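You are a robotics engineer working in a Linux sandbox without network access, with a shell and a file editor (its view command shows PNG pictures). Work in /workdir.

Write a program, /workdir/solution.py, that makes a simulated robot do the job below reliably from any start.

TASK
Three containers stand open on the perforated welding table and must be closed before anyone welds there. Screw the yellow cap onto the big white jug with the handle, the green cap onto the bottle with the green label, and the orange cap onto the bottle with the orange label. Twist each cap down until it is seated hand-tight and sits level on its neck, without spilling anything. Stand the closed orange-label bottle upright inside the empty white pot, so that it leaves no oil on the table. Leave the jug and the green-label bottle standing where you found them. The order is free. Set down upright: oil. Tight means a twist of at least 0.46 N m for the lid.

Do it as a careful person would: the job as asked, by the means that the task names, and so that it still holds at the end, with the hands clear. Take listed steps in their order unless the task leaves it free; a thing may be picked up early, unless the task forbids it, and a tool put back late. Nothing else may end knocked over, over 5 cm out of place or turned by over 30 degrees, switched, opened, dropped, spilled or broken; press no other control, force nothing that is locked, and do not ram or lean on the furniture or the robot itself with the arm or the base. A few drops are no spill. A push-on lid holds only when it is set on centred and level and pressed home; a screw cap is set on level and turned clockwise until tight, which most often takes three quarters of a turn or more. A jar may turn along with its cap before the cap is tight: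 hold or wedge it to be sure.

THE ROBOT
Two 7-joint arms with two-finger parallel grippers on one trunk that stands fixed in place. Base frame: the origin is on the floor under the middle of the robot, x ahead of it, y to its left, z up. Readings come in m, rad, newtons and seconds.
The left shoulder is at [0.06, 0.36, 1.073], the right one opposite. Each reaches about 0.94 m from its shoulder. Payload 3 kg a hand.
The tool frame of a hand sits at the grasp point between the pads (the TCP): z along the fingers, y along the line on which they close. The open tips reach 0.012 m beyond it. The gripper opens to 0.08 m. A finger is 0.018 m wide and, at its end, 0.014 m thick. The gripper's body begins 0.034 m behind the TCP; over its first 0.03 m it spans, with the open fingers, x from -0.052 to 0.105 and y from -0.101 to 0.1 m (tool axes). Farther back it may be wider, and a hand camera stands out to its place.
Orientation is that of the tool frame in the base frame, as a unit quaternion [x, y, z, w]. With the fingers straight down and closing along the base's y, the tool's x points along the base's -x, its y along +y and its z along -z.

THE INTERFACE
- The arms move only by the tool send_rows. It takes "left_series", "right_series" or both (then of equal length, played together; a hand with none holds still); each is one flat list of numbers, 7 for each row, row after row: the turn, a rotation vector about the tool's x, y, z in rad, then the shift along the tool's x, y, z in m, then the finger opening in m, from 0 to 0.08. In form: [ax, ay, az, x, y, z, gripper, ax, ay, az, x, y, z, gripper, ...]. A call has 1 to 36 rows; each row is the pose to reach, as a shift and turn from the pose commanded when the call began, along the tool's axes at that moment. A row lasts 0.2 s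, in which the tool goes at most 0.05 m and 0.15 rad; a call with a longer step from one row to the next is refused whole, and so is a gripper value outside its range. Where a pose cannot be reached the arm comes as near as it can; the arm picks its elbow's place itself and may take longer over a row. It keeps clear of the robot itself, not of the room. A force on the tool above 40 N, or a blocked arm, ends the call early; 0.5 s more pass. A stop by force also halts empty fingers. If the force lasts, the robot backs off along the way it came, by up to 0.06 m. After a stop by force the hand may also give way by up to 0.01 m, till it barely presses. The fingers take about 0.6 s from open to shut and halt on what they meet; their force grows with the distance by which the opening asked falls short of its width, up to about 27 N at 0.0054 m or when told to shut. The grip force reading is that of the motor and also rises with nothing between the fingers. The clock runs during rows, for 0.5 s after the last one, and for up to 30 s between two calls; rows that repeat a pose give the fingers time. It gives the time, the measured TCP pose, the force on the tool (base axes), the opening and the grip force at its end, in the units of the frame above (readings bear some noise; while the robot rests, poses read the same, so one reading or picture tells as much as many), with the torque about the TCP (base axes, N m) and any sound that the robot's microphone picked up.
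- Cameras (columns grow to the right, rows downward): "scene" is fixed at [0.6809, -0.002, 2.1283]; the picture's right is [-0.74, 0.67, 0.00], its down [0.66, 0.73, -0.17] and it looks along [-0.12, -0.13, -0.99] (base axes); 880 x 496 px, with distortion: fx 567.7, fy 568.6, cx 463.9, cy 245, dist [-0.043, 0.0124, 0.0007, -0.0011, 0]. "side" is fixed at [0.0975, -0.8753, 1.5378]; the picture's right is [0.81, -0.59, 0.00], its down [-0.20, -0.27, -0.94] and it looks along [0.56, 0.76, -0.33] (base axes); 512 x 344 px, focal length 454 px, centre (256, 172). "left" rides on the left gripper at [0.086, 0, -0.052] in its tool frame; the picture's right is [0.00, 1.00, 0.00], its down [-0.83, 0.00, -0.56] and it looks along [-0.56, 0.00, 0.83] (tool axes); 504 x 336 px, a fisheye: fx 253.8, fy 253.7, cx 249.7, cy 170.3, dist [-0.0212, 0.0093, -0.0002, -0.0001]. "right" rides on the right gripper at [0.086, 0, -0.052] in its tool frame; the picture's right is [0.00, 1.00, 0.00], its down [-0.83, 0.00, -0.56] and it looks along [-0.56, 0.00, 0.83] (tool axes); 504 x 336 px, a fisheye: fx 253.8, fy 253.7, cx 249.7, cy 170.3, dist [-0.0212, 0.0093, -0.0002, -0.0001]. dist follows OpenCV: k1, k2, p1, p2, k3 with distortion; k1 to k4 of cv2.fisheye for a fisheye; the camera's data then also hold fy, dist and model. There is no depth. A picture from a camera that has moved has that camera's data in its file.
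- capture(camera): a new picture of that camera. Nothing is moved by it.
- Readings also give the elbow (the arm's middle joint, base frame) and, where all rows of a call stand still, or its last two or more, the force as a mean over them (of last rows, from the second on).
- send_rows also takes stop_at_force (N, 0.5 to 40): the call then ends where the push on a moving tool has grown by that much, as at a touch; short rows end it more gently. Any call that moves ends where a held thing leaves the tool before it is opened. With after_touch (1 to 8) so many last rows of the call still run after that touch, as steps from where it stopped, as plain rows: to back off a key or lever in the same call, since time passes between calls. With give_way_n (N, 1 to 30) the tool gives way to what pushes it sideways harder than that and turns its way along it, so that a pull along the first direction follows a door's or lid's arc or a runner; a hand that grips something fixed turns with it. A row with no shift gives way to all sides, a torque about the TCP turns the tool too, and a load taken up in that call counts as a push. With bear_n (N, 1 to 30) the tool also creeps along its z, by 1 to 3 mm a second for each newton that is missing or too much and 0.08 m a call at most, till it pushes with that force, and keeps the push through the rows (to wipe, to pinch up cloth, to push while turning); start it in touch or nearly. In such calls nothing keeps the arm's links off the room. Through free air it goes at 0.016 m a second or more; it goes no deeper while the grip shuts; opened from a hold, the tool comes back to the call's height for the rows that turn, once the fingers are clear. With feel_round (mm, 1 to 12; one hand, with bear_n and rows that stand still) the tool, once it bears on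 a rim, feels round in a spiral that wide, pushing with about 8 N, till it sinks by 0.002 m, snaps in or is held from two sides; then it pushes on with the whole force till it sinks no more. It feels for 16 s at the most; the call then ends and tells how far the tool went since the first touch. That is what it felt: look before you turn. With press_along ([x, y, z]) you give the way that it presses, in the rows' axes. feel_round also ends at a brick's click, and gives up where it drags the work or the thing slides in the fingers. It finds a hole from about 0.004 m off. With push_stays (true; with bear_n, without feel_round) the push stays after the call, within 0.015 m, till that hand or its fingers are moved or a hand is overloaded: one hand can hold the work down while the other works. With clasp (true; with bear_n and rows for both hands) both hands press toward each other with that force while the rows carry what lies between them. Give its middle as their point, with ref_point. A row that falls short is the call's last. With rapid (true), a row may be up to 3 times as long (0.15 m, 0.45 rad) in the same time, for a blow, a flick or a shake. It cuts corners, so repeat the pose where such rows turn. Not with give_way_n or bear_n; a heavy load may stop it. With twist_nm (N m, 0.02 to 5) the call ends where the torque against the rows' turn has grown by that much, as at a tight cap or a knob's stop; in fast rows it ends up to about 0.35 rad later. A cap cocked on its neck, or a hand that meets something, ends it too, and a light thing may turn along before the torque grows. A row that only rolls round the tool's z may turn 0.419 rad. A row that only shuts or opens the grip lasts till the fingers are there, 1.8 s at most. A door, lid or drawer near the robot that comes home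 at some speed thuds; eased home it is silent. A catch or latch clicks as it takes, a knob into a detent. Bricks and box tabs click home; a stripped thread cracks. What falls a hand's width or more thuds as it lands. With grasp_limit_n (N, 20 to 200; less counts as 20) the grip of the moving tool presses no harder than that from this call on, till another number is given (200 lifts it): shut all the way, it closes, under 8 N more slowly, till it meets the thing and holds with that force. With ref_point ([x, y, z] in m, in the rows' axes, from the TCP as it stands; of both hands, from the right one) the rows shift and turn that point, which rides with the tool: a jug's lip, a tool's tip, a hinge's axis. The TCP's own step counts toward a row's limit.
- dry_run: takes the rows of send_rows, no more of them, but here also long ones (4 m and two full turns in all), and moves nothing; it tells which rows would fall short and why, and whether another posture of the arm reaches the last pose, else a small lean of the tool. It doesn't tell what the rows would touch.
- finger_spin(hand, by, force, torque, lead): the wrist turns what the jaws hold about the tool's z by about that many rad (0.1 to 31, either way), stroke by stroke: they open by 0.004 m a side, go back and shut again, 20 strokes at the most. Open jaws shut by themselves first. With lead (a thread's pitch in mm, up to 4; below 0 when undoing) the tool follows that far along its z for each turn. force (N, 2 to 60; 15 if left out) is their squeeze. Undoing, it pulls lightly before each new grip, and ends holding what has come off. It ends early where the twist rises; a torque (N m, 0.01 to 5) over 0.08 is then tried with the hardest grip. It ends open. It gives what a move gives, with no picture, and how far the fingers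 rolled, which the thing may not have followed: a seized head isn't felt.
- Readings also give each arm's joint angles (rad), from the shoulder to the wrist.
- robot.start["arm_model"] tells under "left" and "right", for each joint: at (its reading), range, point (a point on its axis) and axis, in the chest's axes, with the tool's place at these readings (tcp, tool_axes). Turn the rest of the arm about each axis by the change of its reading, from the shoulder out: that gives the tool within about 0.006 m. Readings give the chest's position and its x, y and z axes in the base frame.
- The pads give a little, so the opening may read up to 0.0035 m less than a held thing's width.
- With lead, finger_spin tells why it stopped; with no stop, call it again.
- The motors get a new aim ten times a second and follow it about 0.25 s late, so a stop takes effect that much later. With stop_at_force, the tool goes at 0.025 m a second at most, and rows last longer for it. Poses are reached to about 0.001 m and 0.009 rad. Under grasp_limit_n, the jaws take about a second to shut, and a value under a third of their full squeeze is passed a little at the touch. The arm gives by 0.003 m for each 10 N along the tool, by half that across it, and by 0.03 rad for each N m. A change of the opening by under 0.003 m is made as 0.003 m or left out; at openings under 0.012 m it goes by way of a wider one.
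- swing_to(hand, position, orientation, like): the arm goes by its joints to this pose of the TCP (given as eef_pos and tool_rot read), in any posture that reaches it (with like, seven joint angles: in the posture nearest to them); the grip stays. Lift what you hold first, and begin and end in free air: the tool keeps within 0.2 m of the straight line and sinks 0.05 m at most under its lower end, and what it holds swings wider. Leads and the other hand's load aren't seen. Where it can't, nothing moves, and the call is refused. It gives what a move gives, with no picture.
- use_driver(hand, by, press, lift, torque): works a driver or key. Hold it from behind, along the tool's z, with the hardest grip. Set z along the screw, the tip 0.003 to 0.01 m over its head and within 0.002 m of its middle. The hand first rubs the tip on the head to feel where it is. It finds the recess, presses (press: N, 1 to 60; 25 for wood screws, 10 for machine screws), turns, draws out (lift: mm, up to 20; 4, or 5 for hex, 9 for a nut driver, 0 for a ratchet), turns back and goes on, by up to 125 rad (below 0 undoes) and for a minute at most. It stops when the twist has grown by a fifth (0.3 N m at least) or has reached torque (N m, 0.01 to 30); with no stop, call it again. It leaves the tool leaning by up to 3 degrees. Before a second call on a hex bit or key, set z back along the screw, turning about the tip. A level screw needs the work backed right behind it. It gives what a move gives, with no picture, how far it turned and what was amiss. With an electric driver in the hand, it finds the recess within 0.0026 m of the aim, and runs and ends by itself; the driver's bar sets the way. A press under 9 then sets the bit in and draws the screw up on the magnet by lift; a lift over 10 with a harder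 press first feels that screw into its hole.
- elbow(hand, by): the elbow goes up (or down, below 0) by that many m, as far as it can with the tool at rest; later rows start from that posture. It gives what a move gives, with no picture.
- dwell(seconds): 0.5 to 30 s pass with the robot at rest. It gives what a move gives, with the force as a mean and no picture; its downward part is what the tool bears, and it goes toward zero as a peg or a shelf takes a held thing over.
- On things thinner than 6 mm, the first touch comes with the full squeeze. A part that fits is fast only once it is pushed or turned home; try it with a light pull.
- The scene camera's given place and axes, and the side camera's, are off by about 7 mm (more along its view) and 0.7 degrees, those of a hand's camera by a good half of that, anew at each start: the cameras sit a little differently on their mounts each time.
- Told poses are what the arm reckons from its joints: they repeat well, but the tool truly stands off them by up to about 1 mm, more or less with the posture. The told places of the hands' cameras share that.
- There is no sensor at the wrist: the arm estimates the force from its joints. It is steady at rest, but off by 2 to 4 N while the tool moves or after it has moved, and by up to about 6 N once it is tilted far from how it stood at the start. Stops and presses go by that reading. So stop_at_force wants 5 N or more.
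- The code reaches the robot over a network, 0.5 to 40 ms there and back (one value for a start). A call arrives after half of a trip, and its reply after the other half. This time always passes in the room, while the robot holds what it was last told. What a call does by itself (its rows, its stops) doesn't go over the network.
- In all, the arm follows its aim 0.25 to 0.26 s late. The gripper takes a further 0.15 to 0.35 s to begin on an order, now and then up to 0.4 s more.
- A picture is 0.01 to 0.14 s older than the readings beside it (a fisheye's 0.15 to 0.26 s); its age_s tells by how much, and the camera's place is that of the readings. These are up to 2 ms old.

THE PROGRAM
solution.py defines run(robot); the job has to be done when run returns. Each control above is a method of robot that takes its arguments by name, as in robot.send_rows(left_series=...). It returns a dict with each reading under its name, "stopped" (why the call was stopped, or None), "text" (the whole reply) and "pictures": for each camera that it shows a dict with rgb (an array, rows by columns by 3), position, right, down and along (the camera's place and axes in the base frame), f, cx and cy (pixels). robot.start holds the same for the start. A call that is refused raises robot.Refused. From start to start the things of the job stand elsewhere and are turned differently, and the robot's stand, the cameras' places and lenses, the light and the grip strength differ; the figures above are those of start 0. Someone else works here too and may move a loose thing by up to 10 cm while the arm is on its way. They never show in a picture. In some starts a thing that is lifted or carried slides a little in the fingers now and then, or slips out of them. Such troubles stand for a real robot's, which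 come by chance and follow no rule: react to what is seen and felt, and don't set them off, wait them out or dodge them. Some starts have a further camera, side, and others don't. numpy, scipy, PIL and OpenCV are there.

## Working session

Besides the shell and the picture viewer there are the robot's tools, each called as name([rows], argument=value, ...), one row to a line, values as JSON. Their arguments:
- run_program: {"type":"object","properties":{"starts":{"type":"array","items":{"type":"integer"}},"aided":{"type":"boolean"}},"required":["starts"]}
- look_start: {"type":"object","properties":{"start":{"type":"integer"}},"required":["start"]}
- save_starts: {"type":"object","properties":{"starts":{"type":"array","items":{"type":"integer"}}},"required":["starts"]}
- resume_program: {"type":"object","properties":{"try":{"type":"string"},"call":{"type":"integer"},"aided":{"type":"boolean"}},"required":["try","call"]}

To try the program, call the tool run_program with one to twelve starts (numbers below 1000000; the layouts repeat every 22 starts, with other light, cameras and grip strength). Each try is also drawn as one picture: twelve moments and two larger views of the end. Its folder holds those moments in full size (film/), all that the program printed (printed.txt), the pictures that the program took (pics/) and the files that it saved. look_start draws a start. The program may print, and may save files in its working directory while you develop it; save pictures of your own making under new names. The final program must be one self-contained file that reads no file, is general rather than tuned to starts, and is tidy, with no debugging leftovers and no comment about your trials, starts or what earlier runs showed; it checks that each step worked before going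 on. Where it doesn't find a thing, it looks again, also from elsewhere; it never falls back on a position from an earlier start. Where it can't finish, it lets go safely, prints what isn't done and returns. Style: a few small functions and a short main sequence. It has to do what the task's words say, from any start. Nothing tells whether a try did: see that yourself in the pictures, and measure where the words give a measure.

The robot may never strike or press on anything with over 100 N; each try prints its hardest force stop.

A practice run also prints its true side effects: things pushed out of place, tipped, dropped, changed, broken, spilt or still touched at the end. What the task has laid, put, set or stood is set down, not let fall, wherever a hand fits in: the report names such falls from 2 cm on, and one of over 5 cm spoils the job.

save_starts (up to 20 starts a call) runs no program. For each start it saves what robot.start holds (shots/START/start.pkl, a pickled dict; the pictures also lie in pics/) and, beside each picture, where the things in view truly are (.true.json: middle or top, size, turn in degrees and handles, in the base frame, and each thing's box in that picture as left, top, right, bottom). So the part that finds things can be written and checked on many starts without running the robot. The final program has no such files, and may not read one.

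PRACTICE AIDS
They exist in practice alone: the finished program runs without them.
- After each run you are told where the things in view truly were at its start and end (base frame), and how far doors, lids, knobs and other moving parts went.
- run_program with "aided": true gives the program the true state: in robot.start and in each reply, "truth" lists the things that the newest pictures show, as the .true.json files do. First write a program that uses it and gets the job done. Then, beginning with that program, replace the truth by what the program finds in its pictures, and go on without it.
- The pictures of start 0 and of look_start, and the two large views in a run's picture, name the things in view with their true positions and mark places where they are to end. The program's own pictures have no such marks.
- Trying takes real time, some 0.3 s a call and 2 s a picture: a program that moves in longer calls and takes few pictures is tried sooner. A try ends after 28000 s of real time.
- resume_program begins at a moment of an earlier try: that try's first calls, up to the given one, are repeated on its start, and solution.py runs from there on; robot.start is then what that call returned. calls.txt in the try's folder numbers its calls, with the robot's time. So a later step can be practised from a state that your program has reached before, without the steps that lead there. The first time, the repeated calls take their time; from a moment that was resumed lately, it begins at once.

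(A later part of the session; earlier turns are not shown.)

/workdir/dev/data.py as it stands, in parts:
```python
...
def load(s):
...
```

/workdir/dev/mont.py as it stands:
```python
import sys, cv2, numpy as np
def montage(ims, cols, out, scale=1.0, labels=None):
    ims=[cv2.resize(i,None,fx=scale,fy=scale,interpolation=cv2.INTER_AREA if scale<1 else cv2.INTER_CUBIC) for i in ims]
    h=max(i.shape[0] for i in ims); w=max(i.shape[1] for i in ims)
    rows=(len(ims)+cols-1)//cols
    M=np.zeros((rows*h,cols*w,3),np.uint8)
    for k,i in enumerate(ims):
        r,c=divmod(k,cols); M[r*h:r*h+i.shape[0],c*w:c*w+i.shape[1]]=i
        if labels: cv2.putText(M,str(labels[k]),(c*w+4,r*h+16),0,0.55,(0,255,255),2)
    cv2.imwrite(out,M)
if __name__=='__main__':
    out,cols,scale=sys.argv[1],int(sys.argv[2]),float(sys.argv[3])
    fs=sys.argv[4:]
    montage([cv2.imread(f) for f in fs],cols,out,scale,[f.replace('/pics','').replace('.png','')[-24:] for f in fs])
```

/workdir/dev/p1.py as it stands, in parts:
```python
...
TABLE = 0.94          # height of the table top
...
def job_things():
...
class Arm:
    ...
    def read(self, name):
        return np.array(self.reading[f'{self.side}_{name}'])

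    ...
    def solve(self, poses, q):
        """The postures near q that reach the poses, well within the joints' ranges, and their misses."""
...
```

View /workdir/dev/m1.png

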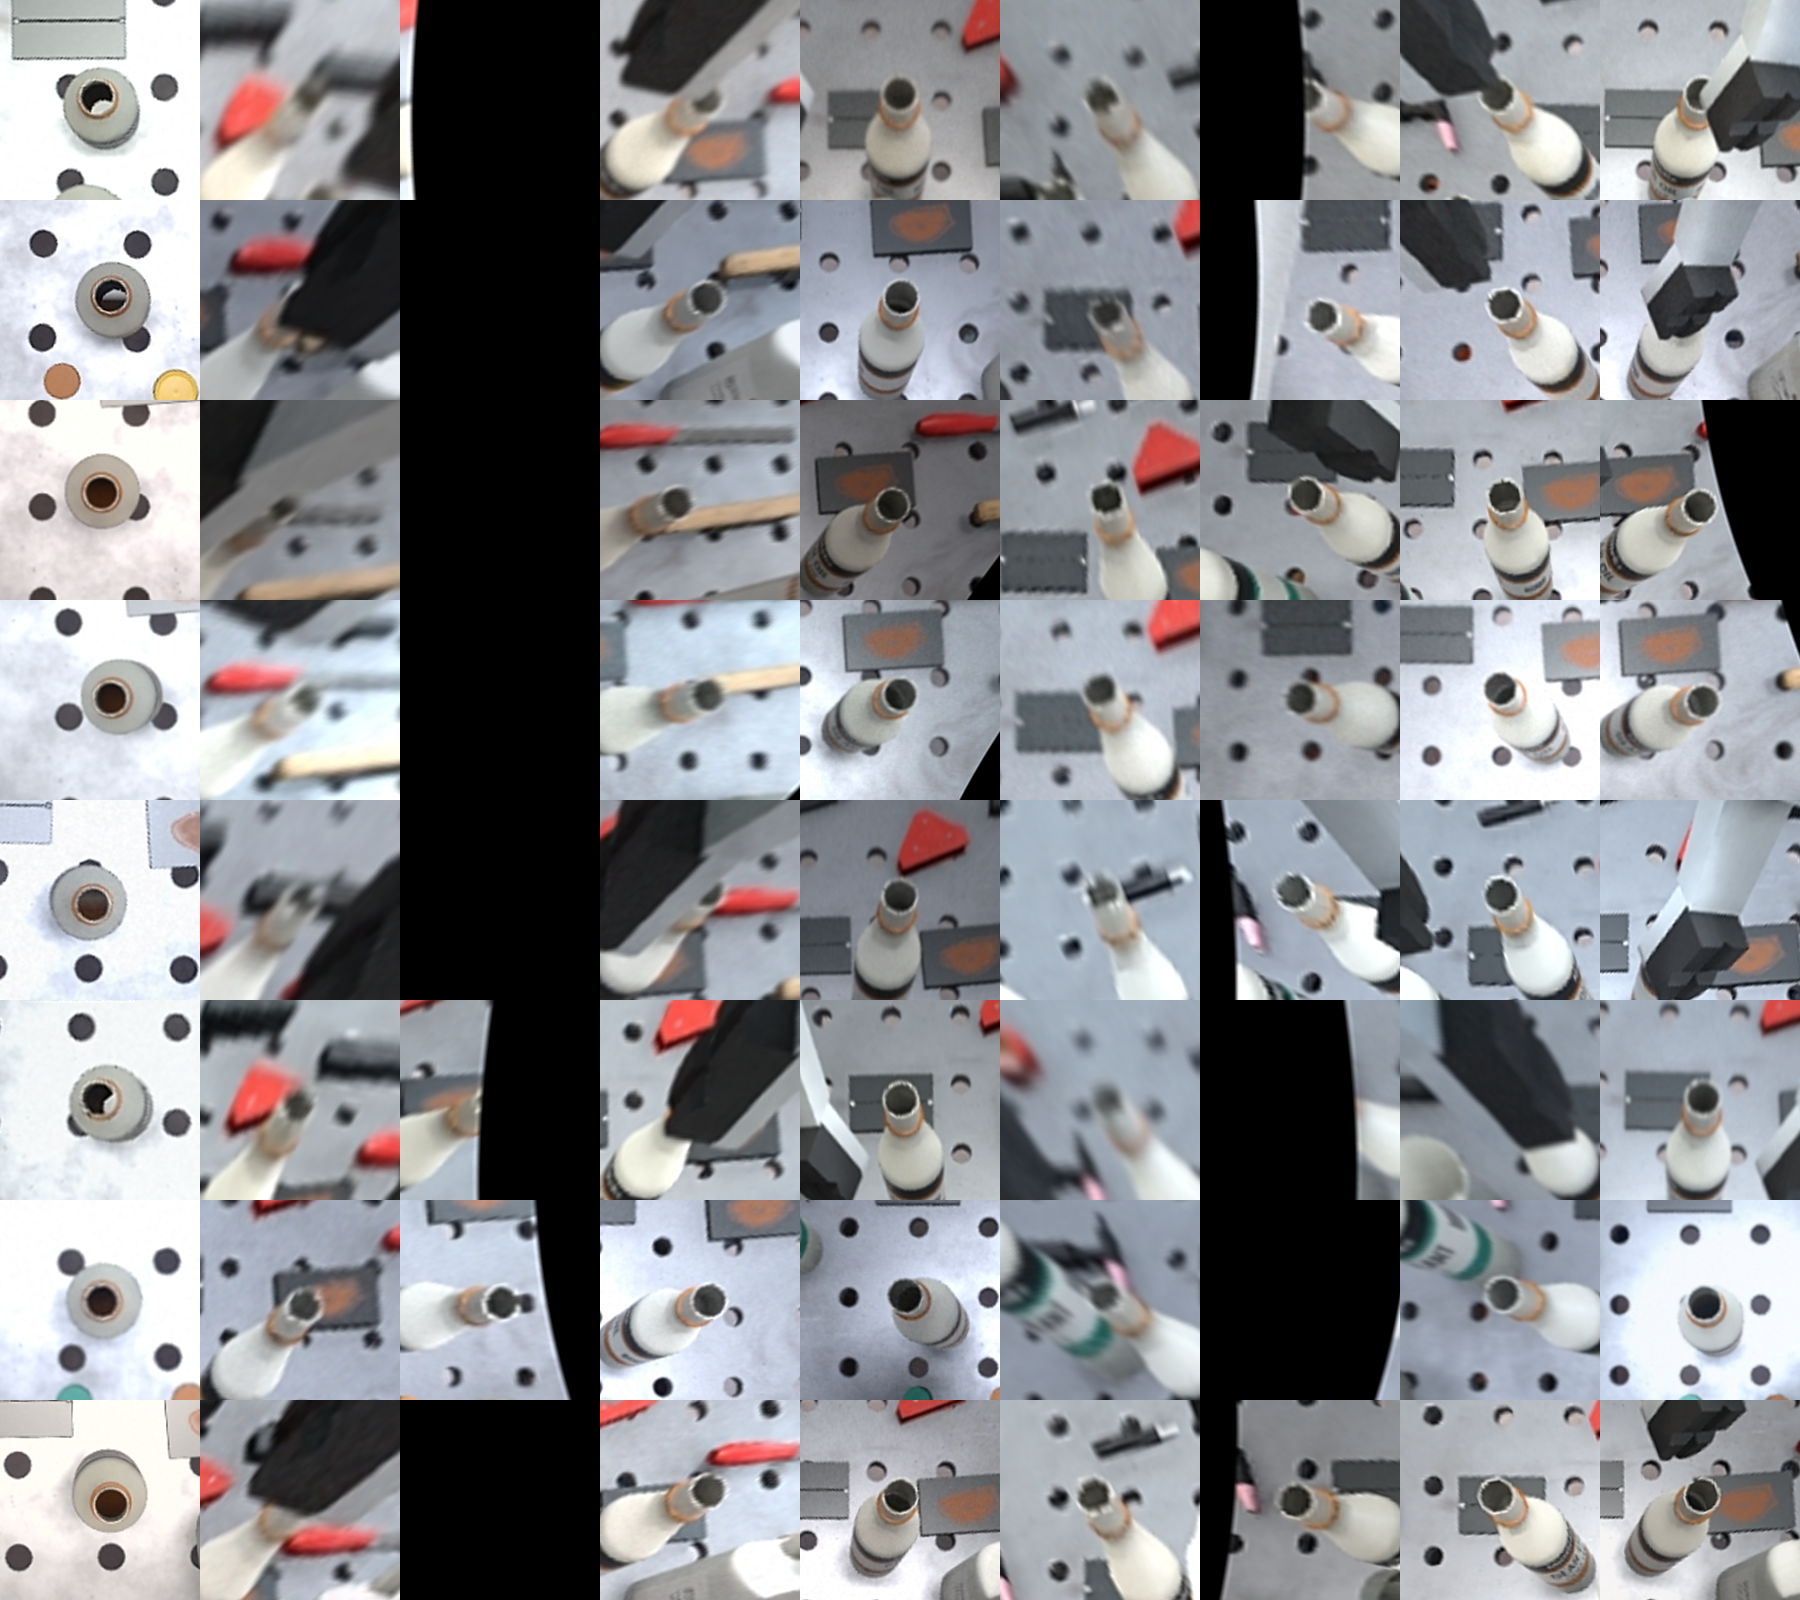

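```bash
cd /workdir/dev; cat > p2.py <<'E'


# ---------------------------------------------------------------- seeing

HUES = {'green': (165, 28), 'orange': (26, 13), 'yellow': (52, 17)}
TINTS = {'green': (-1, 0.6, 0.4), 'orange': (1, -0.3, -0.7), 'yellow': (0.5, 0.5, -1)}


class View:
    """A picture, as maps of lightness and of each colour, and the camera that took it."""

    def __init__(self, picture, arm=None):
        self.lens, self.arm = picture, arm
        self.told = np.array(picture['position']), np.array([picture[axis] for axis in ('right', 'down', 'along')]).T
        rgb = picture['rgb'].astype(np.float32)
        light = rgb.mean(2)
        grey = (light > 60) & (light < 235) & (np.ptp(rgb, axis=2) < 0.3 * light)
        self.rgb = rgb / np.median(rgb[grey] / light[grey, None], axis=0)
        hue, saturation, value = cv2.split(cv2.cvtColor(self.rgb, cv2.COLOR_RGB2HSV))
        vivid = np.clip((saturation - 0.08) / 0.25, 0, 1) * np.clip(value / 20 - 1, 0, 1)
        self.maps = {name: vivid * np.clip((width - abs(hue - middle)) / 5, 0, 1) for name, (middle, width) in HUES.items()}
        self.maps['dark'] = -np.log(light + 15)
        self.maps['clear'] = clear = np.zeros_like(light)
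        clear[4:-4, 4:-4] = 1
        if arm:
            rows, columns = np.indices(clear.shape)
            aside = abs(columns - picture['cx'])
            clear[(np.hypot(aside, rows - picture['cy']) > 265) | (rows > 232) & (aside > 65) & (aside < rows - 80)] = 0

    @property
    def camera(self):
        """Its place and axes, corrected for the way in which it sits on the hand."""
        (eye, axes), mount = self.told, self.arm.mount if self.arm else np.zeros(6)
        return eye + axes @ mount[:3], axes @ Rotation.from_rotvec(mount[3:]).as_matrix()

    def pixels(self, points):
        (eye, axes), lens, k = self.camera, self.lens, self.lens['dist']
        x, y, z = np.moveaxis((points - eye) @ axes, -1, 0)
        aside = np.hypot(x, y) + 1e-9
        if lens['model'] == 'fisheye':
            angle = np.arctan2(aside, z)
            scale = angle * np.polyval([*k[::-1], 1], angle ** 2) / aside
        else:
            scale = np.polyval([k[1], k[0], 1], (aside / z) ** 2) / z
        return np.stack([x * scale * lens['f'] + lens['cx'], y * scale * lens['fy'] + lens['cy']], -1).astype(np.float32)

    def sample(self, image, points):
        return cv2.remap(image, self.pixels(points), None, cv2.INTER_LINEAR, borderMode=cv2.BORDER_REPLICATE)


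def grid(xs, ys, z, step):
    return np.stack(np.meshgrid(np.arange(*xs, step), np.arange(*ys, step), z, indexing='ij'), -1)[:, :, 0]


def band(inner, outer, step):
    """A kernel that averages over a ring, and the direction of each of its cells."""
    cells = np.arange(-int(outer / step) - 1, int(outer / step) + 2)
    spots = cells[:, None] + 1j * cells
    kernel = np.clip(abs(spots) - inner / step + 1, 0, 1) * np.clip(outer / step - abs(spots) + 1, 0, 1)
    return kernel / kernel.sum(), np.angle(spots)


def evidence(view, thing, places):
    """For a level grid of places, how much the view speaks for each of the thing's marks there."""
    step = places[1, 0, 0] - places[0, 0, 0]

    def plane(name, height):
        return view.sample(view.maps[name], places + [0, 0, height]).astype(float)

    def mean(image, inner, outer):
        return cv2.filter2D(image, -1, band(inner, outer, step)[0])

    def circle(image, order, noise):
        slope = -(cv2.Sobel(image, -1, 0, 1) + 1j * cv2.Sobel(image, -1, 1, 0)) / 8
        slope = (slope / np.hypot(abs(slope), noise * step)) ** order
        kernel, angle = band(radius, radius, step)
        return (cv2.filter2D(slope.real, -1, kernel * np.cos(order * angle))
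                + cv2.filter2D(slope.imag, -1, kernel * np.sin(order * angle)))

    radius, low, high = thing.rim
    if low < high:
        colour = plane(thing.colour, 0.6 * high)
        return [mean(colour, 0, 0.8 * radius) - 1.5 * mean(colour, 1.5 * radius, 2 * radius)]
    dark = plane('dark', high)
    if not thing.cap:
        return [circle(dark, 2, 5)]
    if not thing.colour:
        return [circle(dark, 1, 15), np.minimum(mean(dark, 0, 0.8 * radius) - mean(dark, 1.2 * radius, 2 * radius), 0.6)]
    collar = plane(thing.colour, high - 0.016)
    return [circle(dark, 1, 15), mean(collar, 0.016, 0.018) - mean(collar, 0.026, 0.03)]


def search(views, thing, z):
    """How well the thing shows at the best place at that level, and this place."""
    places = grid((0.28, 0.96), (-0.76, 0.62), z, 0.003)
    tops, marks, weights = places + [0, 0, thing.height], 0, 0.4
    for view in views:
        rays = view.camera[0] - tops
        weight = view.sample(view.maps['clear'], tops) * rays[..., 2] ** 2 / np.square(rays).sum(-1)
        slack = (band(0, 0.006 if view.arm else 0.021, 0.003)[0] > 0).astype(np.uint8)
        marks += weight * np.array([cv2.dilate(mark, slack) for mark in evidence(view, thing, places)])
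        weights += weight
    score = cv2.GaussianBlur(np.maximum(marks / weights, 0).prod(0) ** (1 / len(marks)), (0, 0), 1.5)
    return score.max(), places.reshape(-1, 3)[score.argmax()], score, places
E
cat > t4.py <<'E'
import data,sys,time,pickle
exec(open('p1.py').read()+open('p2.py').read())
class A:
    def __init__(s): s.mount=np.zeros(6)
for s in map(int,sys.argv[1:]):
    D=data.load(s); T=D['T']; t0=time.time(); arms={'left':A(),'right':A(),'scene':None}
    V=[View(l['pic'],arms[l['cam']]) for l in D['log'][:9]]
    jug,oil,cool,pot=job_things(); out=f'{s:2d}'
    for th in jug.cap,oil.cap,cool.cap,jug,oil,cool,pot:
        m,p,sc,P=search(V,th,TABLE)
        d=np.linalg.norm(P[...,:2]-T[th.name],axis=-1); i=np.argmax(sc*(d<0.03))
        out+=f' | {sc.flat[i]:.2f} {sc[d>0.05].max():.2f} {d.flat[i]*1000:2.0f}'
    for v in jug,oil,cool:
        out+=f' {search(V,v.cap,TABLE+v.height+0.005-v.cap.height)[0]:.2f}'
    print(out,f'{time.time()-t0:.1f}',flush=True)
E
export OMP_NUM_THREADS=1; (python3 t4.py $(seq 22 32) > o1.txt &  python3 t4.py $(seq 33 43) > o2.txt; wait); cat o1.txt o2.txt
```

```text
22 | 0.91 0.20  2 | 0.91 0.54  1 | 0.92 0.19  2 | 0.55 0.44  7 | 0.49 0.30  6 | 0.38 0.25  1 | 0.69 0.23  1 0.30 0.29 0.32 2.8
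23 | 0.83 0.17  3 | 0.88 0.34  2 | 0.85 0.16  2 | 0.54 0.41 14 | 0.49 0.29  4 | 0.42 0.24  2 | 0.67 0.31  2 0.29 0.33 0.29 2.5
24 | 0.90 0.41  4 | 0.90 0.56  3 | 0.90 0.18  3 | 0.60 0.42  5 | 0.49 0.26  3 | 0.36 0.17  3 | 0.60 0.25  2 0.28 0.35 0.20 2.5
25 | 0.89 0.15  3 | 0.89 0.55  1 | 0.89 0.22  2 | 0.52 0.40  4 | 0.51 0.26  1 | 0.33 0.25  4 | 0.64 0.26  3 0.32 0.31 0.30 2.6
26 | 0.90 0.27  8 | 0.90 0.53  5 | 0.89 0.22  5 | 0.56 0.45  7 | 0.52 0.29  4 | 0.36 0.25  6 | 0.64 0.28  8 0.28 0.29 0.29 2.6
27 | 0.91 0.22  4 | 0.93 0.58  2 | 0.93 0.19  2 | 0.54 0.42  6 | 0.47 0.25  3 | 0.39 0.27  0 | 0.63 0.25  2 0.29 0.34 0.33 2.8
28 | 0.82 0.18 10 | 0.86 0.49  7 | 0.86 0.25  4 | 0.60 0.39  4 | 0.51 0.30  6 | 0.36 0.21  1 | 0.61 0.26  6 0.31 0.39 0.22 2.8
29 | 0.91 0.31  5 | 0.91 0.56  4 | 0.66 0.19  7 | 0.59 0.35  6 | 0.56 0.28  3 | 0.34 0.21  5 | 0.57 0.31  4 0.40 0.34 0.22 2.9
30 | 0.85 0.12  4 | 0.88 0.53  7 | 0.88 0.20  7 | 0.50 0.43  8 | 0.49 0.32  3 | 0.34 0.21  5 | 0.63 0.26  5 0.29 0.37 0.26 2.7
31 | 0.80 0.30  4 | 0.89 0.52  6 | 0.90 0.26  4 | 0.55 0.46  3 | 0.56 0.27  5 | 0.40 0.25  4 | 0.64 0.26  2 0.29 0.43 0.27 2.6
32 | 0.91 0.24  3 | 0.91 0.38  4 | 0.90 0.17  4 | 0.54 0.40  8 | 0.44 0.30  1 | 0.37 0.25  1 | 0.61 0.29  4 0.35 0.31 0.29 2.7
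33 | 0.91 0.09  3 | 0.91 0.53  1 | 0.91 0.13  1 | 0.57 0.37  7 | 0.44 0.29  1 | 0.28 0.19  1 | 0.62 0.26  3 0.32 0.34 0.22 2.8
34 | 0.56 0.25  4 | 0.91 0.41  5 | 0.90 0.24  5 | 0.49 0.43  7 | 0.50 0.32  3 | 0.34 0.23  4 | 0.67 0.25  1 0.36 0.36 0.28 2.5
35 | 0.90 0.08  2 | 0.92 0.56  5 | 0.91 0.18  5 | 0.59 0.42  7 | 0.54 0.28  5 | 0.35 0.24  4 | 0.66 0.26  4 0.34 0.36 0.28 2.6
36 | 0.91 0.24  4 | 0.92 0.55  2 | 0.92 0.17  2 | 0.59 0.44  3 | 0.51 0.28  2 | 0.36 0.25  2 | 0.62 0.28  3 0.32 0.28 0.33 2.6
37 | 0.90 0.41  3 | 0.90 0.54  2 | 0.90 0.18  2 | 0.47 0.45  7 | 0.48 0.29  4 | 0.42 0.21  3 | 0.70 0.25  3 0.28 0.29 0.28 2.6
38 | 0.83 0.37  5 | 0.91 0.49  4 | 0.92 0.18  4 | 0.61 0.42  2 | 0.57 0.27  2 | 0.33 0.24  4 | 0.64 0.28  2 0.24 0.38 0.32 2.7
39 | 0.92 0.24  3 | 0.92 0.58  1 | 0.92 0.19  1 | 0.60 0.42  6 | 0.59 0.29  1 | 0.35 0.27  0 | 0.66 0.28  1 0.30 0.31 0.32 2.6
40 | 0.92 0.09  3 | 0.93 0.56  2 | 0.92 0.22  2 | 0.55 0.42  8 | 0.50 0.28  2 | 0.35 0.25  3 | 0.66 0.24  4 0.29 0.35 0.31 2.7
41 | 0.78 0.41  2 | 0.93 0.51  3 | 0.92 0.18  3 | 0.59 0.40  2 | 0.56 0.29  3 | 0.34 0.26  2 | 0.71 0.27  5 0.28 0.34 0.33 2.6
42 | 0.90 0.19  9 | 0.92 0.53  3 | 0.83 0.14  3 | 0.60 0.44  6 | 0.55 0.24  2 | 0.28 0.26  4 | 0.63 0.27  4 0.26 0.27 0.30 2.6
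43 | 0.89 0.26  4 | 0.92 0.51  4 | 0.91 0.20  3 | 0.63 0.43  6 | 0.53 0.27  3 | 0.36 0.28  1 | 0.66 0.33  3 0.27 0.33 0.32 2.6
```

```bash
cd /workdir/dev; cat > t5.py <<'E'
import data,sys,time,pickle
exec(open('p1.py').read()+open('p2.py').read())
class A:
    def __init__(s): s.mount=np.zeros(6)
for s in map(int,sys.argv[1:]):
    D=data.load(s); T=D['T']; t0=time.time(); arms={'left':A(),'right':A(),'scene':None}
    V=[View(l['pic'],arms[l['cam']]) for l in D['log'][:9]]
    jug,oil,cool,pot=job_things(); out=f'{s:2d}'
    for th in jug,oil,cool:
        m,p,sc,P=search(V,th,TABLE)
        d=np.linalg.norm(P[...,:2]-T[th.name],axis=-1); i=np.argmax(sc*(d<0.03)); j=np.argmax(sc*(d>0.05)); q=P.reshape(-1,3)[j,:2]
        near=min((k for k in T if k!='jugyaw'),key=lambda k:np.linalg.norm(T[k]-q))
        out+=f' | {sc.flat[i]:.2f} {sc.flat[j]:.2f} ({q[0]:.2f},{q[1]:5.2f}) {near[:8]:8s} {np.linalg.norm(T[near]-q):.2f}'
    print(out,flush=True)
E
export OMP_NUM_THREADS=1; (python3 t5.py $(seq 22 32) > o1.txt &  python3 t5.py $(seq 33 43) > o2.txt; wait); cat o1.txt o2.txt
```

```text
22 | 0.55 0.44 (0.29, 0.49) pot      0.48 | 0.49 0.30 (0.82,-0.20) orange-l 0.17 | 0.38 0.25 (0.55, 0.00) green ca 0.00
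23 | 0.54 0.41 (0.72,-0.06) orange-l 0.01 | 0.49 0.29 (0.90,-0.13) orange-l 0.17 | 0.42 0.24 (0.63, 0.07) green ca 0.04
24 | 0.60 0.42 (0.68,-0.05) green-la 0.03 | 0.49 0.26 (0.77, 0.53) pot      0.42 | 0.36 0.17 (0.58,-0.06) green ca 0.03
25 | 0.52 0.40 (0.31,-0.17) yellow c 0.19 | 0.51 0.26 (0.79,-0.20) orange-l 0.22 | 0.33 0.25 (0.52, 0.00) green ca 0.02
26 | 0.56 0.45 (0.67, 0.04) green-la 0.03 | 0.52 0.29 (0.80,-0.17) orange-l 0.15 | 0.36 0.25 (0.52, 0.03) green ca 0.03
27 | 0.54 0.42 (0.57,-0.01) green-la 0.02 | 0.47 0.25 (0.51,-0.08) orange c 0.04 | 0.39 0.27 (0.52, 0.00) green ca 0.02
28 | 0.60 0.39 (0.28, 0.49) pot      0.41 | 0.51 0.30 (0.87,-0.20) orange-l 0.18 | 0.36 0.21 (0.65, 0.00) green ca 0.05
29 | 0.59 0.35 (0.30, 0.49) pot      0.30 | 0.56 0.28 (0.48,-0.17) orange c 0.06 | 0.34 0.21 (0.47,-0.03) green ca 0.04
30 | 0.50 0.43 (0.80, 0.45) pot      0.23 | 0.49 0.32 (0.81,-0.08) orange-l 0.17 | 0.34 0.21 (0.55, 0.07) green ca 0.03
31 | 0.55 0.46 (0.82,-0.07) orange-l 0.02 | 0.56 0.27 (0.87,-0.20) orange-l 0.12 | 0.40 0.25 (0.65, 0.01) green ca 0.05
32 | 0.54 0.40 (0.66, 0.38) green-la 0.15 | 0.44 0.30 (0.93,-0.15) orange-l 0.20 | 0.37 0.25 (0.69, 0.04) green ca 0.04
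33 | 0.57 0.37 (0.69, 0.06) orange-l 0.00 | 0.44 0.29 (0.83,-0.08) orange-l 0.20 | 0.28 0.19 (0.54, 0.10) green ca 0.02
34 | 0.49 0.43 (0.30,-0.48) jug      0.36 | 0.50 0.32 (0.94,-0.14) orange-l 0.21 | 0.34 0.23 (0.69, 0.04) green ca 0.04
35 | 0.59 0.42 (0.67, 0.54) pot      0.18 | 0.54 0.28 (0.51,-0.02) orange c 0.01 | 0.35 0.24 (0.52, 0.07) green ca 0.04
36 | 0.59 0.44 (0.60, 0.07) green-la 0.03 | 0.51 0.28 (0.81, 0.56) pot      0.28 | 0.36 0.25 (0.49,-0.00) green ca 0.04
37 | 0.47 0.45 (0.29, 0.49) pot      0.39 | 0.48 0.29 (0.83,-0.23) orange-l 0.22 | 0.42 0.21 (0.55,-0.04) green ca 0.01
38 | 0.61 0.42 (0.70,-0.10) orange-l 0.02 | 0.57 0.27 (0.76,-0.20) orange-l 0.13 | 0.33 0.24 (0.50,-0.01) green ca 0.05
39 | 0.60 0.42 (0.77, 0.42) pot      0.25 | 0.59 0.29 (0.80,-0.17) orange-l 0.16 | 0.35 0.27 (0.53, 0.03) green ca 0.04
40 | 0.55 0.42 (0.69, 0.06) green-la 0.03 | 0.50 0.28 (0.55,-0.01) orange c 0.01 | 0.35 0.25 (0.55, 0.07) green ca 0.03
41 | 0.59 0.40 (0.31,-0.23) yellow c 0.19 | 0.56 0.29 (0.74, 0.53) pot      0.33 | 0.34 0.26 (0.52,-0.03) green ca 0.03
42 | 0.60 0.44 (0.43, 0.19) green-la 0.01 | 0.55 0.24 (0.81, 0.62) pot      0.40 | 0.28 0.26 (0.47, 0.15) green ca 0.05
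43 | 0.63 0.43 (0.70, 0.43) pot      0.17 | 0.53 0.27 (0.63, 0.47) pot      0.23 | 0.36 0.28 (0.55, 0.03) green ca 0.02
```

```bash
cd /workdir/dev; cat > p2.py <<'E'


# ---------------------------------------------------------------- seeing

HUES = {'green': (165, 28), 'orange': (26, 13), 'yellow': (52, 17)}
TINTS = {'green': (-1, 0.6, 0.4), 'orange': (1, -0.3, -0.7), 'yellow': (0.5, 0.5, -1)}


class View:
    """A picture, as maps of darkness and of each colour, and the camera that took it."""

    def __init__(self, picture, mount):
        self.lens, self.mount = picture, mount
        self.told = np.array(picture['position']), np.array([picture[axis] for axis in ('right', 'down', 'along')]).T
        rgb = picture['rgb'].astype(np.float32)
        light = rgb.mean(2)
        grey = (light > 60) & (light < 235) & (np.ptp(rgb, axis=2) < 0.3 * light)
        rgb /= np.median(rgb[grey] / light[grey, None], axis=0)
        hue, saturation, value = cv2.split(cv2.cvtColor(rgb, cv2.COLOR_RGB2HSV))
        vivid = np.clip((saturation - 0.08) / 0.25, 0, 1) * np.clip(value / 20 - 1, 0, 1)
        self.colours = {name: vivid * np.clip((width - abs(hue - mid)) / 5, 0, 1) for name, (mid, width) in HUES.items()}
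        self.tints = {name: rgb @ np.float32(tint) for name, tint in TINTS.items()}
        self.light = light
        self.dark = -np.log(light + 15)
        self.clear = np.zeros_like(light)
        self.clear[4:-4, 4:-4] = 1
        if picture['model'] == 'fisheye':
            rows, columns = np.indices(light.shape)
            aside = abs(columns - picture['cx'])
            self.clear[(np.hypot(aside, rows - picture['cy']) > 265) | (rows > 232) & (aside > 65) & (aside < rows - 80)] = 0

    @property
    def camera(self):
        """Its place and axes, corrected for the way in which it sits on its mount."""
        eye, axes = self.told
        return eye + axes @ self.mount[:3], axes @ Rotation.from_rotvec(self.mount[3:]).as_matrix()

    def pixels(self, points):
        (eye, axes), lens, k = self.camera, self.lens, self.lens['dist']
        x, y, z = np.moveaxis((points - eye) @ axes, -1, 0)
        aside = np.hypot(x, y) + 1e-9
        if lens['model'] == 'fisheye':
            angle = np.arctan2(aside, z)
            scale = angle * np.polyval([*k[::-1], 1], angle ** 2) / aside
        else:
            scale = np.polyval([k[1], k[0], 1], (aside / z) ** 2) / z
        return np.stack([x * scale * lens['f'] + lens['cx'], y * scale * lens['fy'] + lens['cy']], -1).astype(np.float32)

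    def sample(self, image, points):
        return cv2.remap(image, self.pixels(points), None, cv2.INTER_LINEAR, borderMode=cv2.BORDER_REPLICATE)


def grid(middle, reach, step):
    """A level grid of places round a middle."""
    xs, ys = (np.arange(-far, far + step / 2, step) for far in np.broadcast_to(reach, 2))
    return middle + np.dstack(np.broadcast_arrays(xs[:, None], ys, 0))


def band(inner, outer, step):
    """A kernel that averages over a ring, and the direction of each of its cells."""
    cells = np.arange(-int(outer / step) - 1, int(outer / step) + 2)
    spots = cells[:, None] + 1j * cells
    kernel = np.clip(abs(spots) - inner / step + 1, 0, 1) * np.clip(outer / step - abs(spots) + 1, 0, 1)
    return kernel / kernel.sum(), np.angle(spots)


def evidence(view, thing, places):
    """For a grid of places, how much the view speaks for each of the thing's marks there."""
    step, (radius, low, high) = places[1, 0, 0] - places[0, 0, 0], thing.rim

    def plane(image, height):
        return view.sample(image, places + [0, 0, height]).astype(float)

    def mean(image, inner, outer):
        return cv2.filter2D(image, -1, band(inner, outer, step)[0])

    def circle(image, order, noise):
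        slope = -(cv2.Sobel(image, -1, 0, 1) + 1j * cv2.Sobel(image, -1, 1, 0)) / 8
        slope = (slope / np.hypot(abs(slope), noise * step)) ** order
        kernel, angle = band(radius, radius, step)
        return (cv2.filter2D(slope.real, -1, kernel * np.cos(order * angle))
                + cv2.filter2D(slope.imag, -1, kernel * np.sin(order * angle)))

    if low < high:
        colour = plane(view.colours[thing.colour], 0.6 * high)
        return [mean(colour, 0, 0.8 * radius) - 1.5 * mean(colour, 1.5 * radius, 2 * radius)]
    dark = plane(view.dark, high)
    if not thing.cap:
        return [circle(dark, 2, 5)]
    if not thing.colour:
        return [circle(dark, 1, 15), np.minimum(mean(dark, 0, 0.8 * radius) - mean(dark, 1.2 * radius, 2 * radius), 0.6)]
    collar = plane(view.colours[thing.colour], high - 0.016)
    return [circle(dark, 1, 15), mean(collar, 0.016, 0.018) - mean(collar, 0.026, 0.03)]


def search(views, thing, places):
    """The one of a grid of places at which the views show the thing best, and how well."""
    tops, marks, weights = places + [0, 0, thing.height], 0, 0.1 * (len(views) > 1) + 1e-6
    for view in views:
        rays = view.camera[0] - tops
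        weight = view.sample(view.clear, tops) * rays[..., 2] ** 2 / np.square(rays).sum(-1)
        marks += weight * np.array(evidence(view, thing, places))
        weights += weight
    score = cv2.GaussianBlur(np.maximum(marks / weights, 0).prod(0) ** (1 / len(marks)), (0, 0), 0.7)
    search.last = score
    return places.reshape(-1, 3)[score.argmax()], score.max()


def trace(view, thing, place):
    """Fits the thing's outline to the edges near it; gives the place and the share of the outline that is met."""
    radius, low, high = thing.rim
    angles = np.linspace(0, 2 * np.pi, 60, endpoint=False)
    outward = np.stack([np.cos(angles), np.sin(angles), 0 * angles], 1)
    pixel = np.linalg.norm(view.camera[0] - place - [0, 0, high]) / view.lens['f']
    image = view.tints[thing.colour] if low < high else -view.light
    for reach in 0.004, 0.002, 0.001:
        offsets = np.linspace(-1, 1, 41) * (reach + 1.5 * pixel)
        points = place + outward[:, None] * (radius + offsets[:, None])
        points[..., 2] += np.where(outward @ (view.camera[0] - place) > radius, low, high)[:, None]
        drop = -np.gradient(cv2.GaussianBlur(view.sample(image, points), (0, 0), 0.6 * pixel / (offsets[1] - offsets[0]), sigmaY=0.5), axis=1)
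        if not thing.cap and low == high:
            drop = abs(drop)
        found = offsets[drop.argmax(1)]
        strength = np.clip(drop.max(1) / np.median(drop.max(1)), 0, 1) * (abs(found) < offsets[-1])
        terms = np.c_[outward[:, :2], np.ones(60)]
        fit = least_squares(lambda p: strength * (terms @ p - found) / pixel, np.zeros(3), loss='cauchy', f_scale=0.5)
        place, radius = place + [*fit.x[:2], 0], radius + fit.x[2]
    trace.last = radius, points[np.arange(60), drop.argmax(1)]
    return place, np.mean((abs(terms @ fit.x - found) < 0.7 * pixel) * strength) * (abs(radius - thing.rim[0]) < 0.001 + pixel)


def calibrate(sightings):
    """Corrects the cameras' mounts, so that the lines of sight to each place meet."""
    mounts = {id(view.mount): view.mount for view, *_ in sightings}
    spots = list(dict.fromkeys(spot for _, spot, *_ in sightings))
    rows, wanted = [], []
    for view, spot, height, line in sightings:
        (eye, axes), far = view.told, np.linalg.norm(line)
        across = (np.eye(3) - np.outer(line, line) / far ** 2) / np.hypot(0.0003, 0.2 * far / view.lens['f'])
        row = np.zeros((3, 6 * len(mounts) + 2 * len(spots)))
        row[:, 6 * list(mounts).index(id(view.mount)):][:, :6] = across @ np.c_[-np.eye(3), np.cross(np.eye(3), line)]
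        row[:, 6 * len(mounts) + 2 * spots.index(spot):][:, :2] = across @ axes.T[:, :2]
        rows.append(row)
        wanted.append(across @ axes.T @ (eye - [0, 0, height]))
    rows, wanted, trust = np.array(rows), np.array(wanted), np.ones(len(rows))
    prior = np.diag(np.r_[np.tile([0.005] * 3 + [0.008] * 3, len(mounts)), np.full(2 * len(spots), 100)] ** -2)
    for _ in range(6):
        best = np.linalg.solve(np.einsum('n,nij,nik', trust, rows, rows) + prior, np.einsum('n,nij,ni', trust, rows, wanted))
        trust = 1 / (1 + np.square(rows @ best - wanted).sum(1) / 4)
    calibrate.last = np.sqrt(np.square(rows @ best - wanted).sum(1))
    for mount, values in zip(mounts.values(), best[:6 * len(mounts)].reshape(-1, 6)):
        mount[:] = values
    return dict(zip(spots, best[6 * len(mounts):].reshape(-1, 2)))
E
cat > t6.py <<'E'
import data,sys,time,pickle
exec(open('p1.py').read()+open('p2.py').read())
def survey(D,verbose=False):
    T=D['T']; mounts={k:np.zeros(6) for k in('left','right','scene')}
    V=[View(l['pic'],mounts[l['cam']]) for l in D['log'][:9]]
    jug,oil,cool,pot=job_things(); out=''; S=[]; rad={}
    P=grid(np.array([0.62,-0.07,TABLE]),(0.34,0.69),0.003)
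    things=jug.cap,oil.cap,cool.cap,pot,oil,cool,jug
    for th in things:
        p,m=search(V,th,P); sc=search.last
        d=np.linalg.norm(P[...,:2]-T[th.name],axis=-1); n=0
        for i,v in enumerate(V):
            top=p+[0,0,th.height]; ray=v.camera[0]-top
            if not v.sample(v.clear,top[None,None])[0,0] or ray[2]<0.55*np.linalg.norm(ray): continue
            q,e=search([v],th,grid(p,th.rim[0]*2+(0.03 if not v.mount.any() else 0.01),0.0015))
            q,share=trace(v,th,q)
            if verbose: print('   ',th.name,i,np.round((q[:2]-T[th.name])*1000,1),'%.2f %.2f r %.1f'%(e,share,trace.last[0]*1000))
            if share>0.5 and np.linalg.norm(q-p)<0.035:
                h=q[2]+np.mean(th.rim[1:]); eye,axes=v.camera
                S.append((v,th,h,axes.T@([*q[:2],h]-eye))); n+=1; rad.setdefault(th.name,[]).append(trace.last[0])
        if th in (cool.cap,pot,oil,cool,jug): pl=calibrate(S)
        out+=f' | {m:.2f} {sc[d>0.05].max():.2f} {n}'
    for th in things: th.place=np.array([*pl[th],TABLE])
    out+='\n     '+' '.join('%5.1f %5.1f |'%tuple((pl[th]-T[th.name])*1000) for th in things)+' res %.1f %.1f'%(np.median(calibrate.last),calibrate.last.max())+' r '+' '.join('%.1f'%(np.median(r)*1000) for r in rad.values())
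    return out,mounts,S,things,V
if __name__=='__main__':
  for s in map(int,sys.argv[2:]):
    t0=time.time(); print(s,survey(data.load(s),sys.argv[1]=='v')[0],f'{time.time()-t0:.1f}',flush=True)
E
export OMP_NUM_THREADS=1; python3 t6.py v 22
```

```text
    yellow cap 0 [4.9 1.7] 1.00 0.95 r 22.2
    yellow cap 1 [-1.2 -5.7] 0.93 0.95 r 21.9
    yellow cap 3 [-2.4 -4.4] 0.96 0.94 r 21.8
    yellow cap 4 [ 0.5 -3.4] 1.00 0.00 r 20.6
    yellow cap 5 [-3.4  0.2] 1.00 0.92 r 21.9
    yellow cap 6 [-1.1 -3.4] 1.00 0.87 r 22.1
    yellow cap 7 [-1.8  2.8] 0.93 0.97 r 23.1
    yellow cap 8 [-2.2  2.1] 1.00 0.90 r 22.6
    orange cap 0 [4.5 2.1] 1.00 0.98 r 18.3
    orange cap 1 [ 0.1 -7.4] 0.96 0.00 r 14.8
    orange cap 2 [-1.4 -9.7] 0.75 0.96 r 15.2
    orange cap 3 [-1.7 -6.5] 1.00 0.00 r 15.0
    orange cap 4 [ 1.1 -0.5] 1.00 0.99 r 17.6
    orange cap 5 [0.5 2.6] 1.00 0.88 r 16.1
    orange cap 6 [-0.3 -0.2] 1.00 0.92 r 15.8
    orange cap 7 [0.2 5.1] 1.00 0.96 r 17.2
    orange cap 8 [-0.1  1.4] 1.00 0.98 r 17.5
    green cap 0 [3.8 2.2] 1.00 0.98 r 18.4
    green cap 1 [ 0.5 -5.7] 0.99 0.00 r 14.4
    green cap 2 [-0.1 -8.8] 0.98 0.00 r 13.7
    green cap 3 [-1.1 -4.5] 1.00 0.00 r 15.8
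    green cap 4 [1.5 1.4] 0.98 0.98 r 18.1
    green cap 5 [1.3 3.2] 0.99 0.86 r 16.4
    green cap 6 [ 2.1 -0.7] 0.99 0.87 r 15.7
    green cap 7 [1.6 7. ] 1.00 0.89 r 17.0
    green cap 8 [1.6 3.8] 0.99 0.98 r 18.6
    pot 0 [-1.  -0.8] 0.80 0.61 r 55.7
    pot 1 [-1.4  4.2] 0.70 0.66 r 56.4
    pot 2 [1.2 4.2] 0.79 0.64 r 55.9
    pot 3 [-1.2  1.6] 0.85 0.71 r 56.6
    pot 4 [-0.9  2.8] 0.73 0.68 r 58.3
    pot 7 [2.  5.9] 0.60 0.00 r 59.8
    pot 8 [0.8 6. ] 0.74 0.67 r 58.4
    orange-label bottle 0 [2.5 2.3] 0.43 0.73 r 14.2
    orange-label bottle 4 [1.1 3.5] 0.63 0.94 r 13.4
    green-label bottle 0 [0.6 2.5] 0.42 0.94 r 14.0
    green-label bottle 3 [1.2 0.1] 0.41 0.96 r 13.0
    green-label bottle 4 [0.4 4. ] 0.33 0.93 r 13.7
    green-label bottle 7 [0.8 2.7] 0.51 0.90 r 14.1
    green-label bottle 8 [1.2 1.2] 0.45 0.94 r 14.5
    jug 0 [-336.7  890.8] 0.51 0.38 r 23.8
    jug 2 [-339.8  900.4] 0.60 0.32 r 20.8Traceback (most recent call last):
  File "/workdir/dev/t6.py", line 28, in <module>
    t0=time.time(); print(s,survey(data.load(s),sys.argv[1]=='v')[0],f'{time.time()-t0:.1f}',flush=True)
                            ~~~~~~^^^^^^^^^^^^^^^^^^^^^^^^^^^^^^^
  File "/workdir/dev/t6.py", line 23, in survey
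    for th in things: th.place=np.array([*pl[th],TABLE])
                                          ~~^^^^
KeyError: Thing(name='jug', colour=None, shape=((0.015, 0.228, 0.07, 0.044), (0.05, 0.245), (0.024, 0.268)), rim=(0.021, 0.262, 0.262), grip=0.26, waist=None, cap=Thing(name='yellow cap', colour='yellow', shape=((0.024, 0.022),), rim=(0.024, 0, 0.022), grip=0.019, waist=None, cap=None, place=array([ 0.5390444 , -0.24020289,  0.94      ]), yaw=0), place=None, yaw=0)
```

```bash
cd /workdir/dev; cat > v8.py <<'E'
import data,sys,pickle
from mont import montage
exec(open('p1.py').read()+open('p2.py').read())
D=data.load(22); T=D['T']; ims=[]
jug,oil,cool,pot=job_things()
for th in jug.cap,oil.cap,cool.cap:
  for mode in 0,1:
    for l in D['log']:
        v=View(l['pic'],np.zeros(6)); p=np.array([*T[th.name],TABLE]); u=v.pixels(p+[0,0,0.008])
        im=l['pic']['rgb'][:,:,::-1].copy() if mode==0 else np.dstack([np.clip(v.tints[th.colour]/(v.light+10)*200+40,0,255).astype(np.uint8)]*3)
        c=cv2.getRectSubPix(im,(40,40),(float(round(u[0]))+0.5,float(round(u[1]))+0.5)); ims.append(cv2.resize(c,None,fx=5,fy=5,interpolation=cv2.INTER_NEAREST))
montage(ims,9,'m1.png',1)
E
python3 v8.py
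```

```text
(no output)
```

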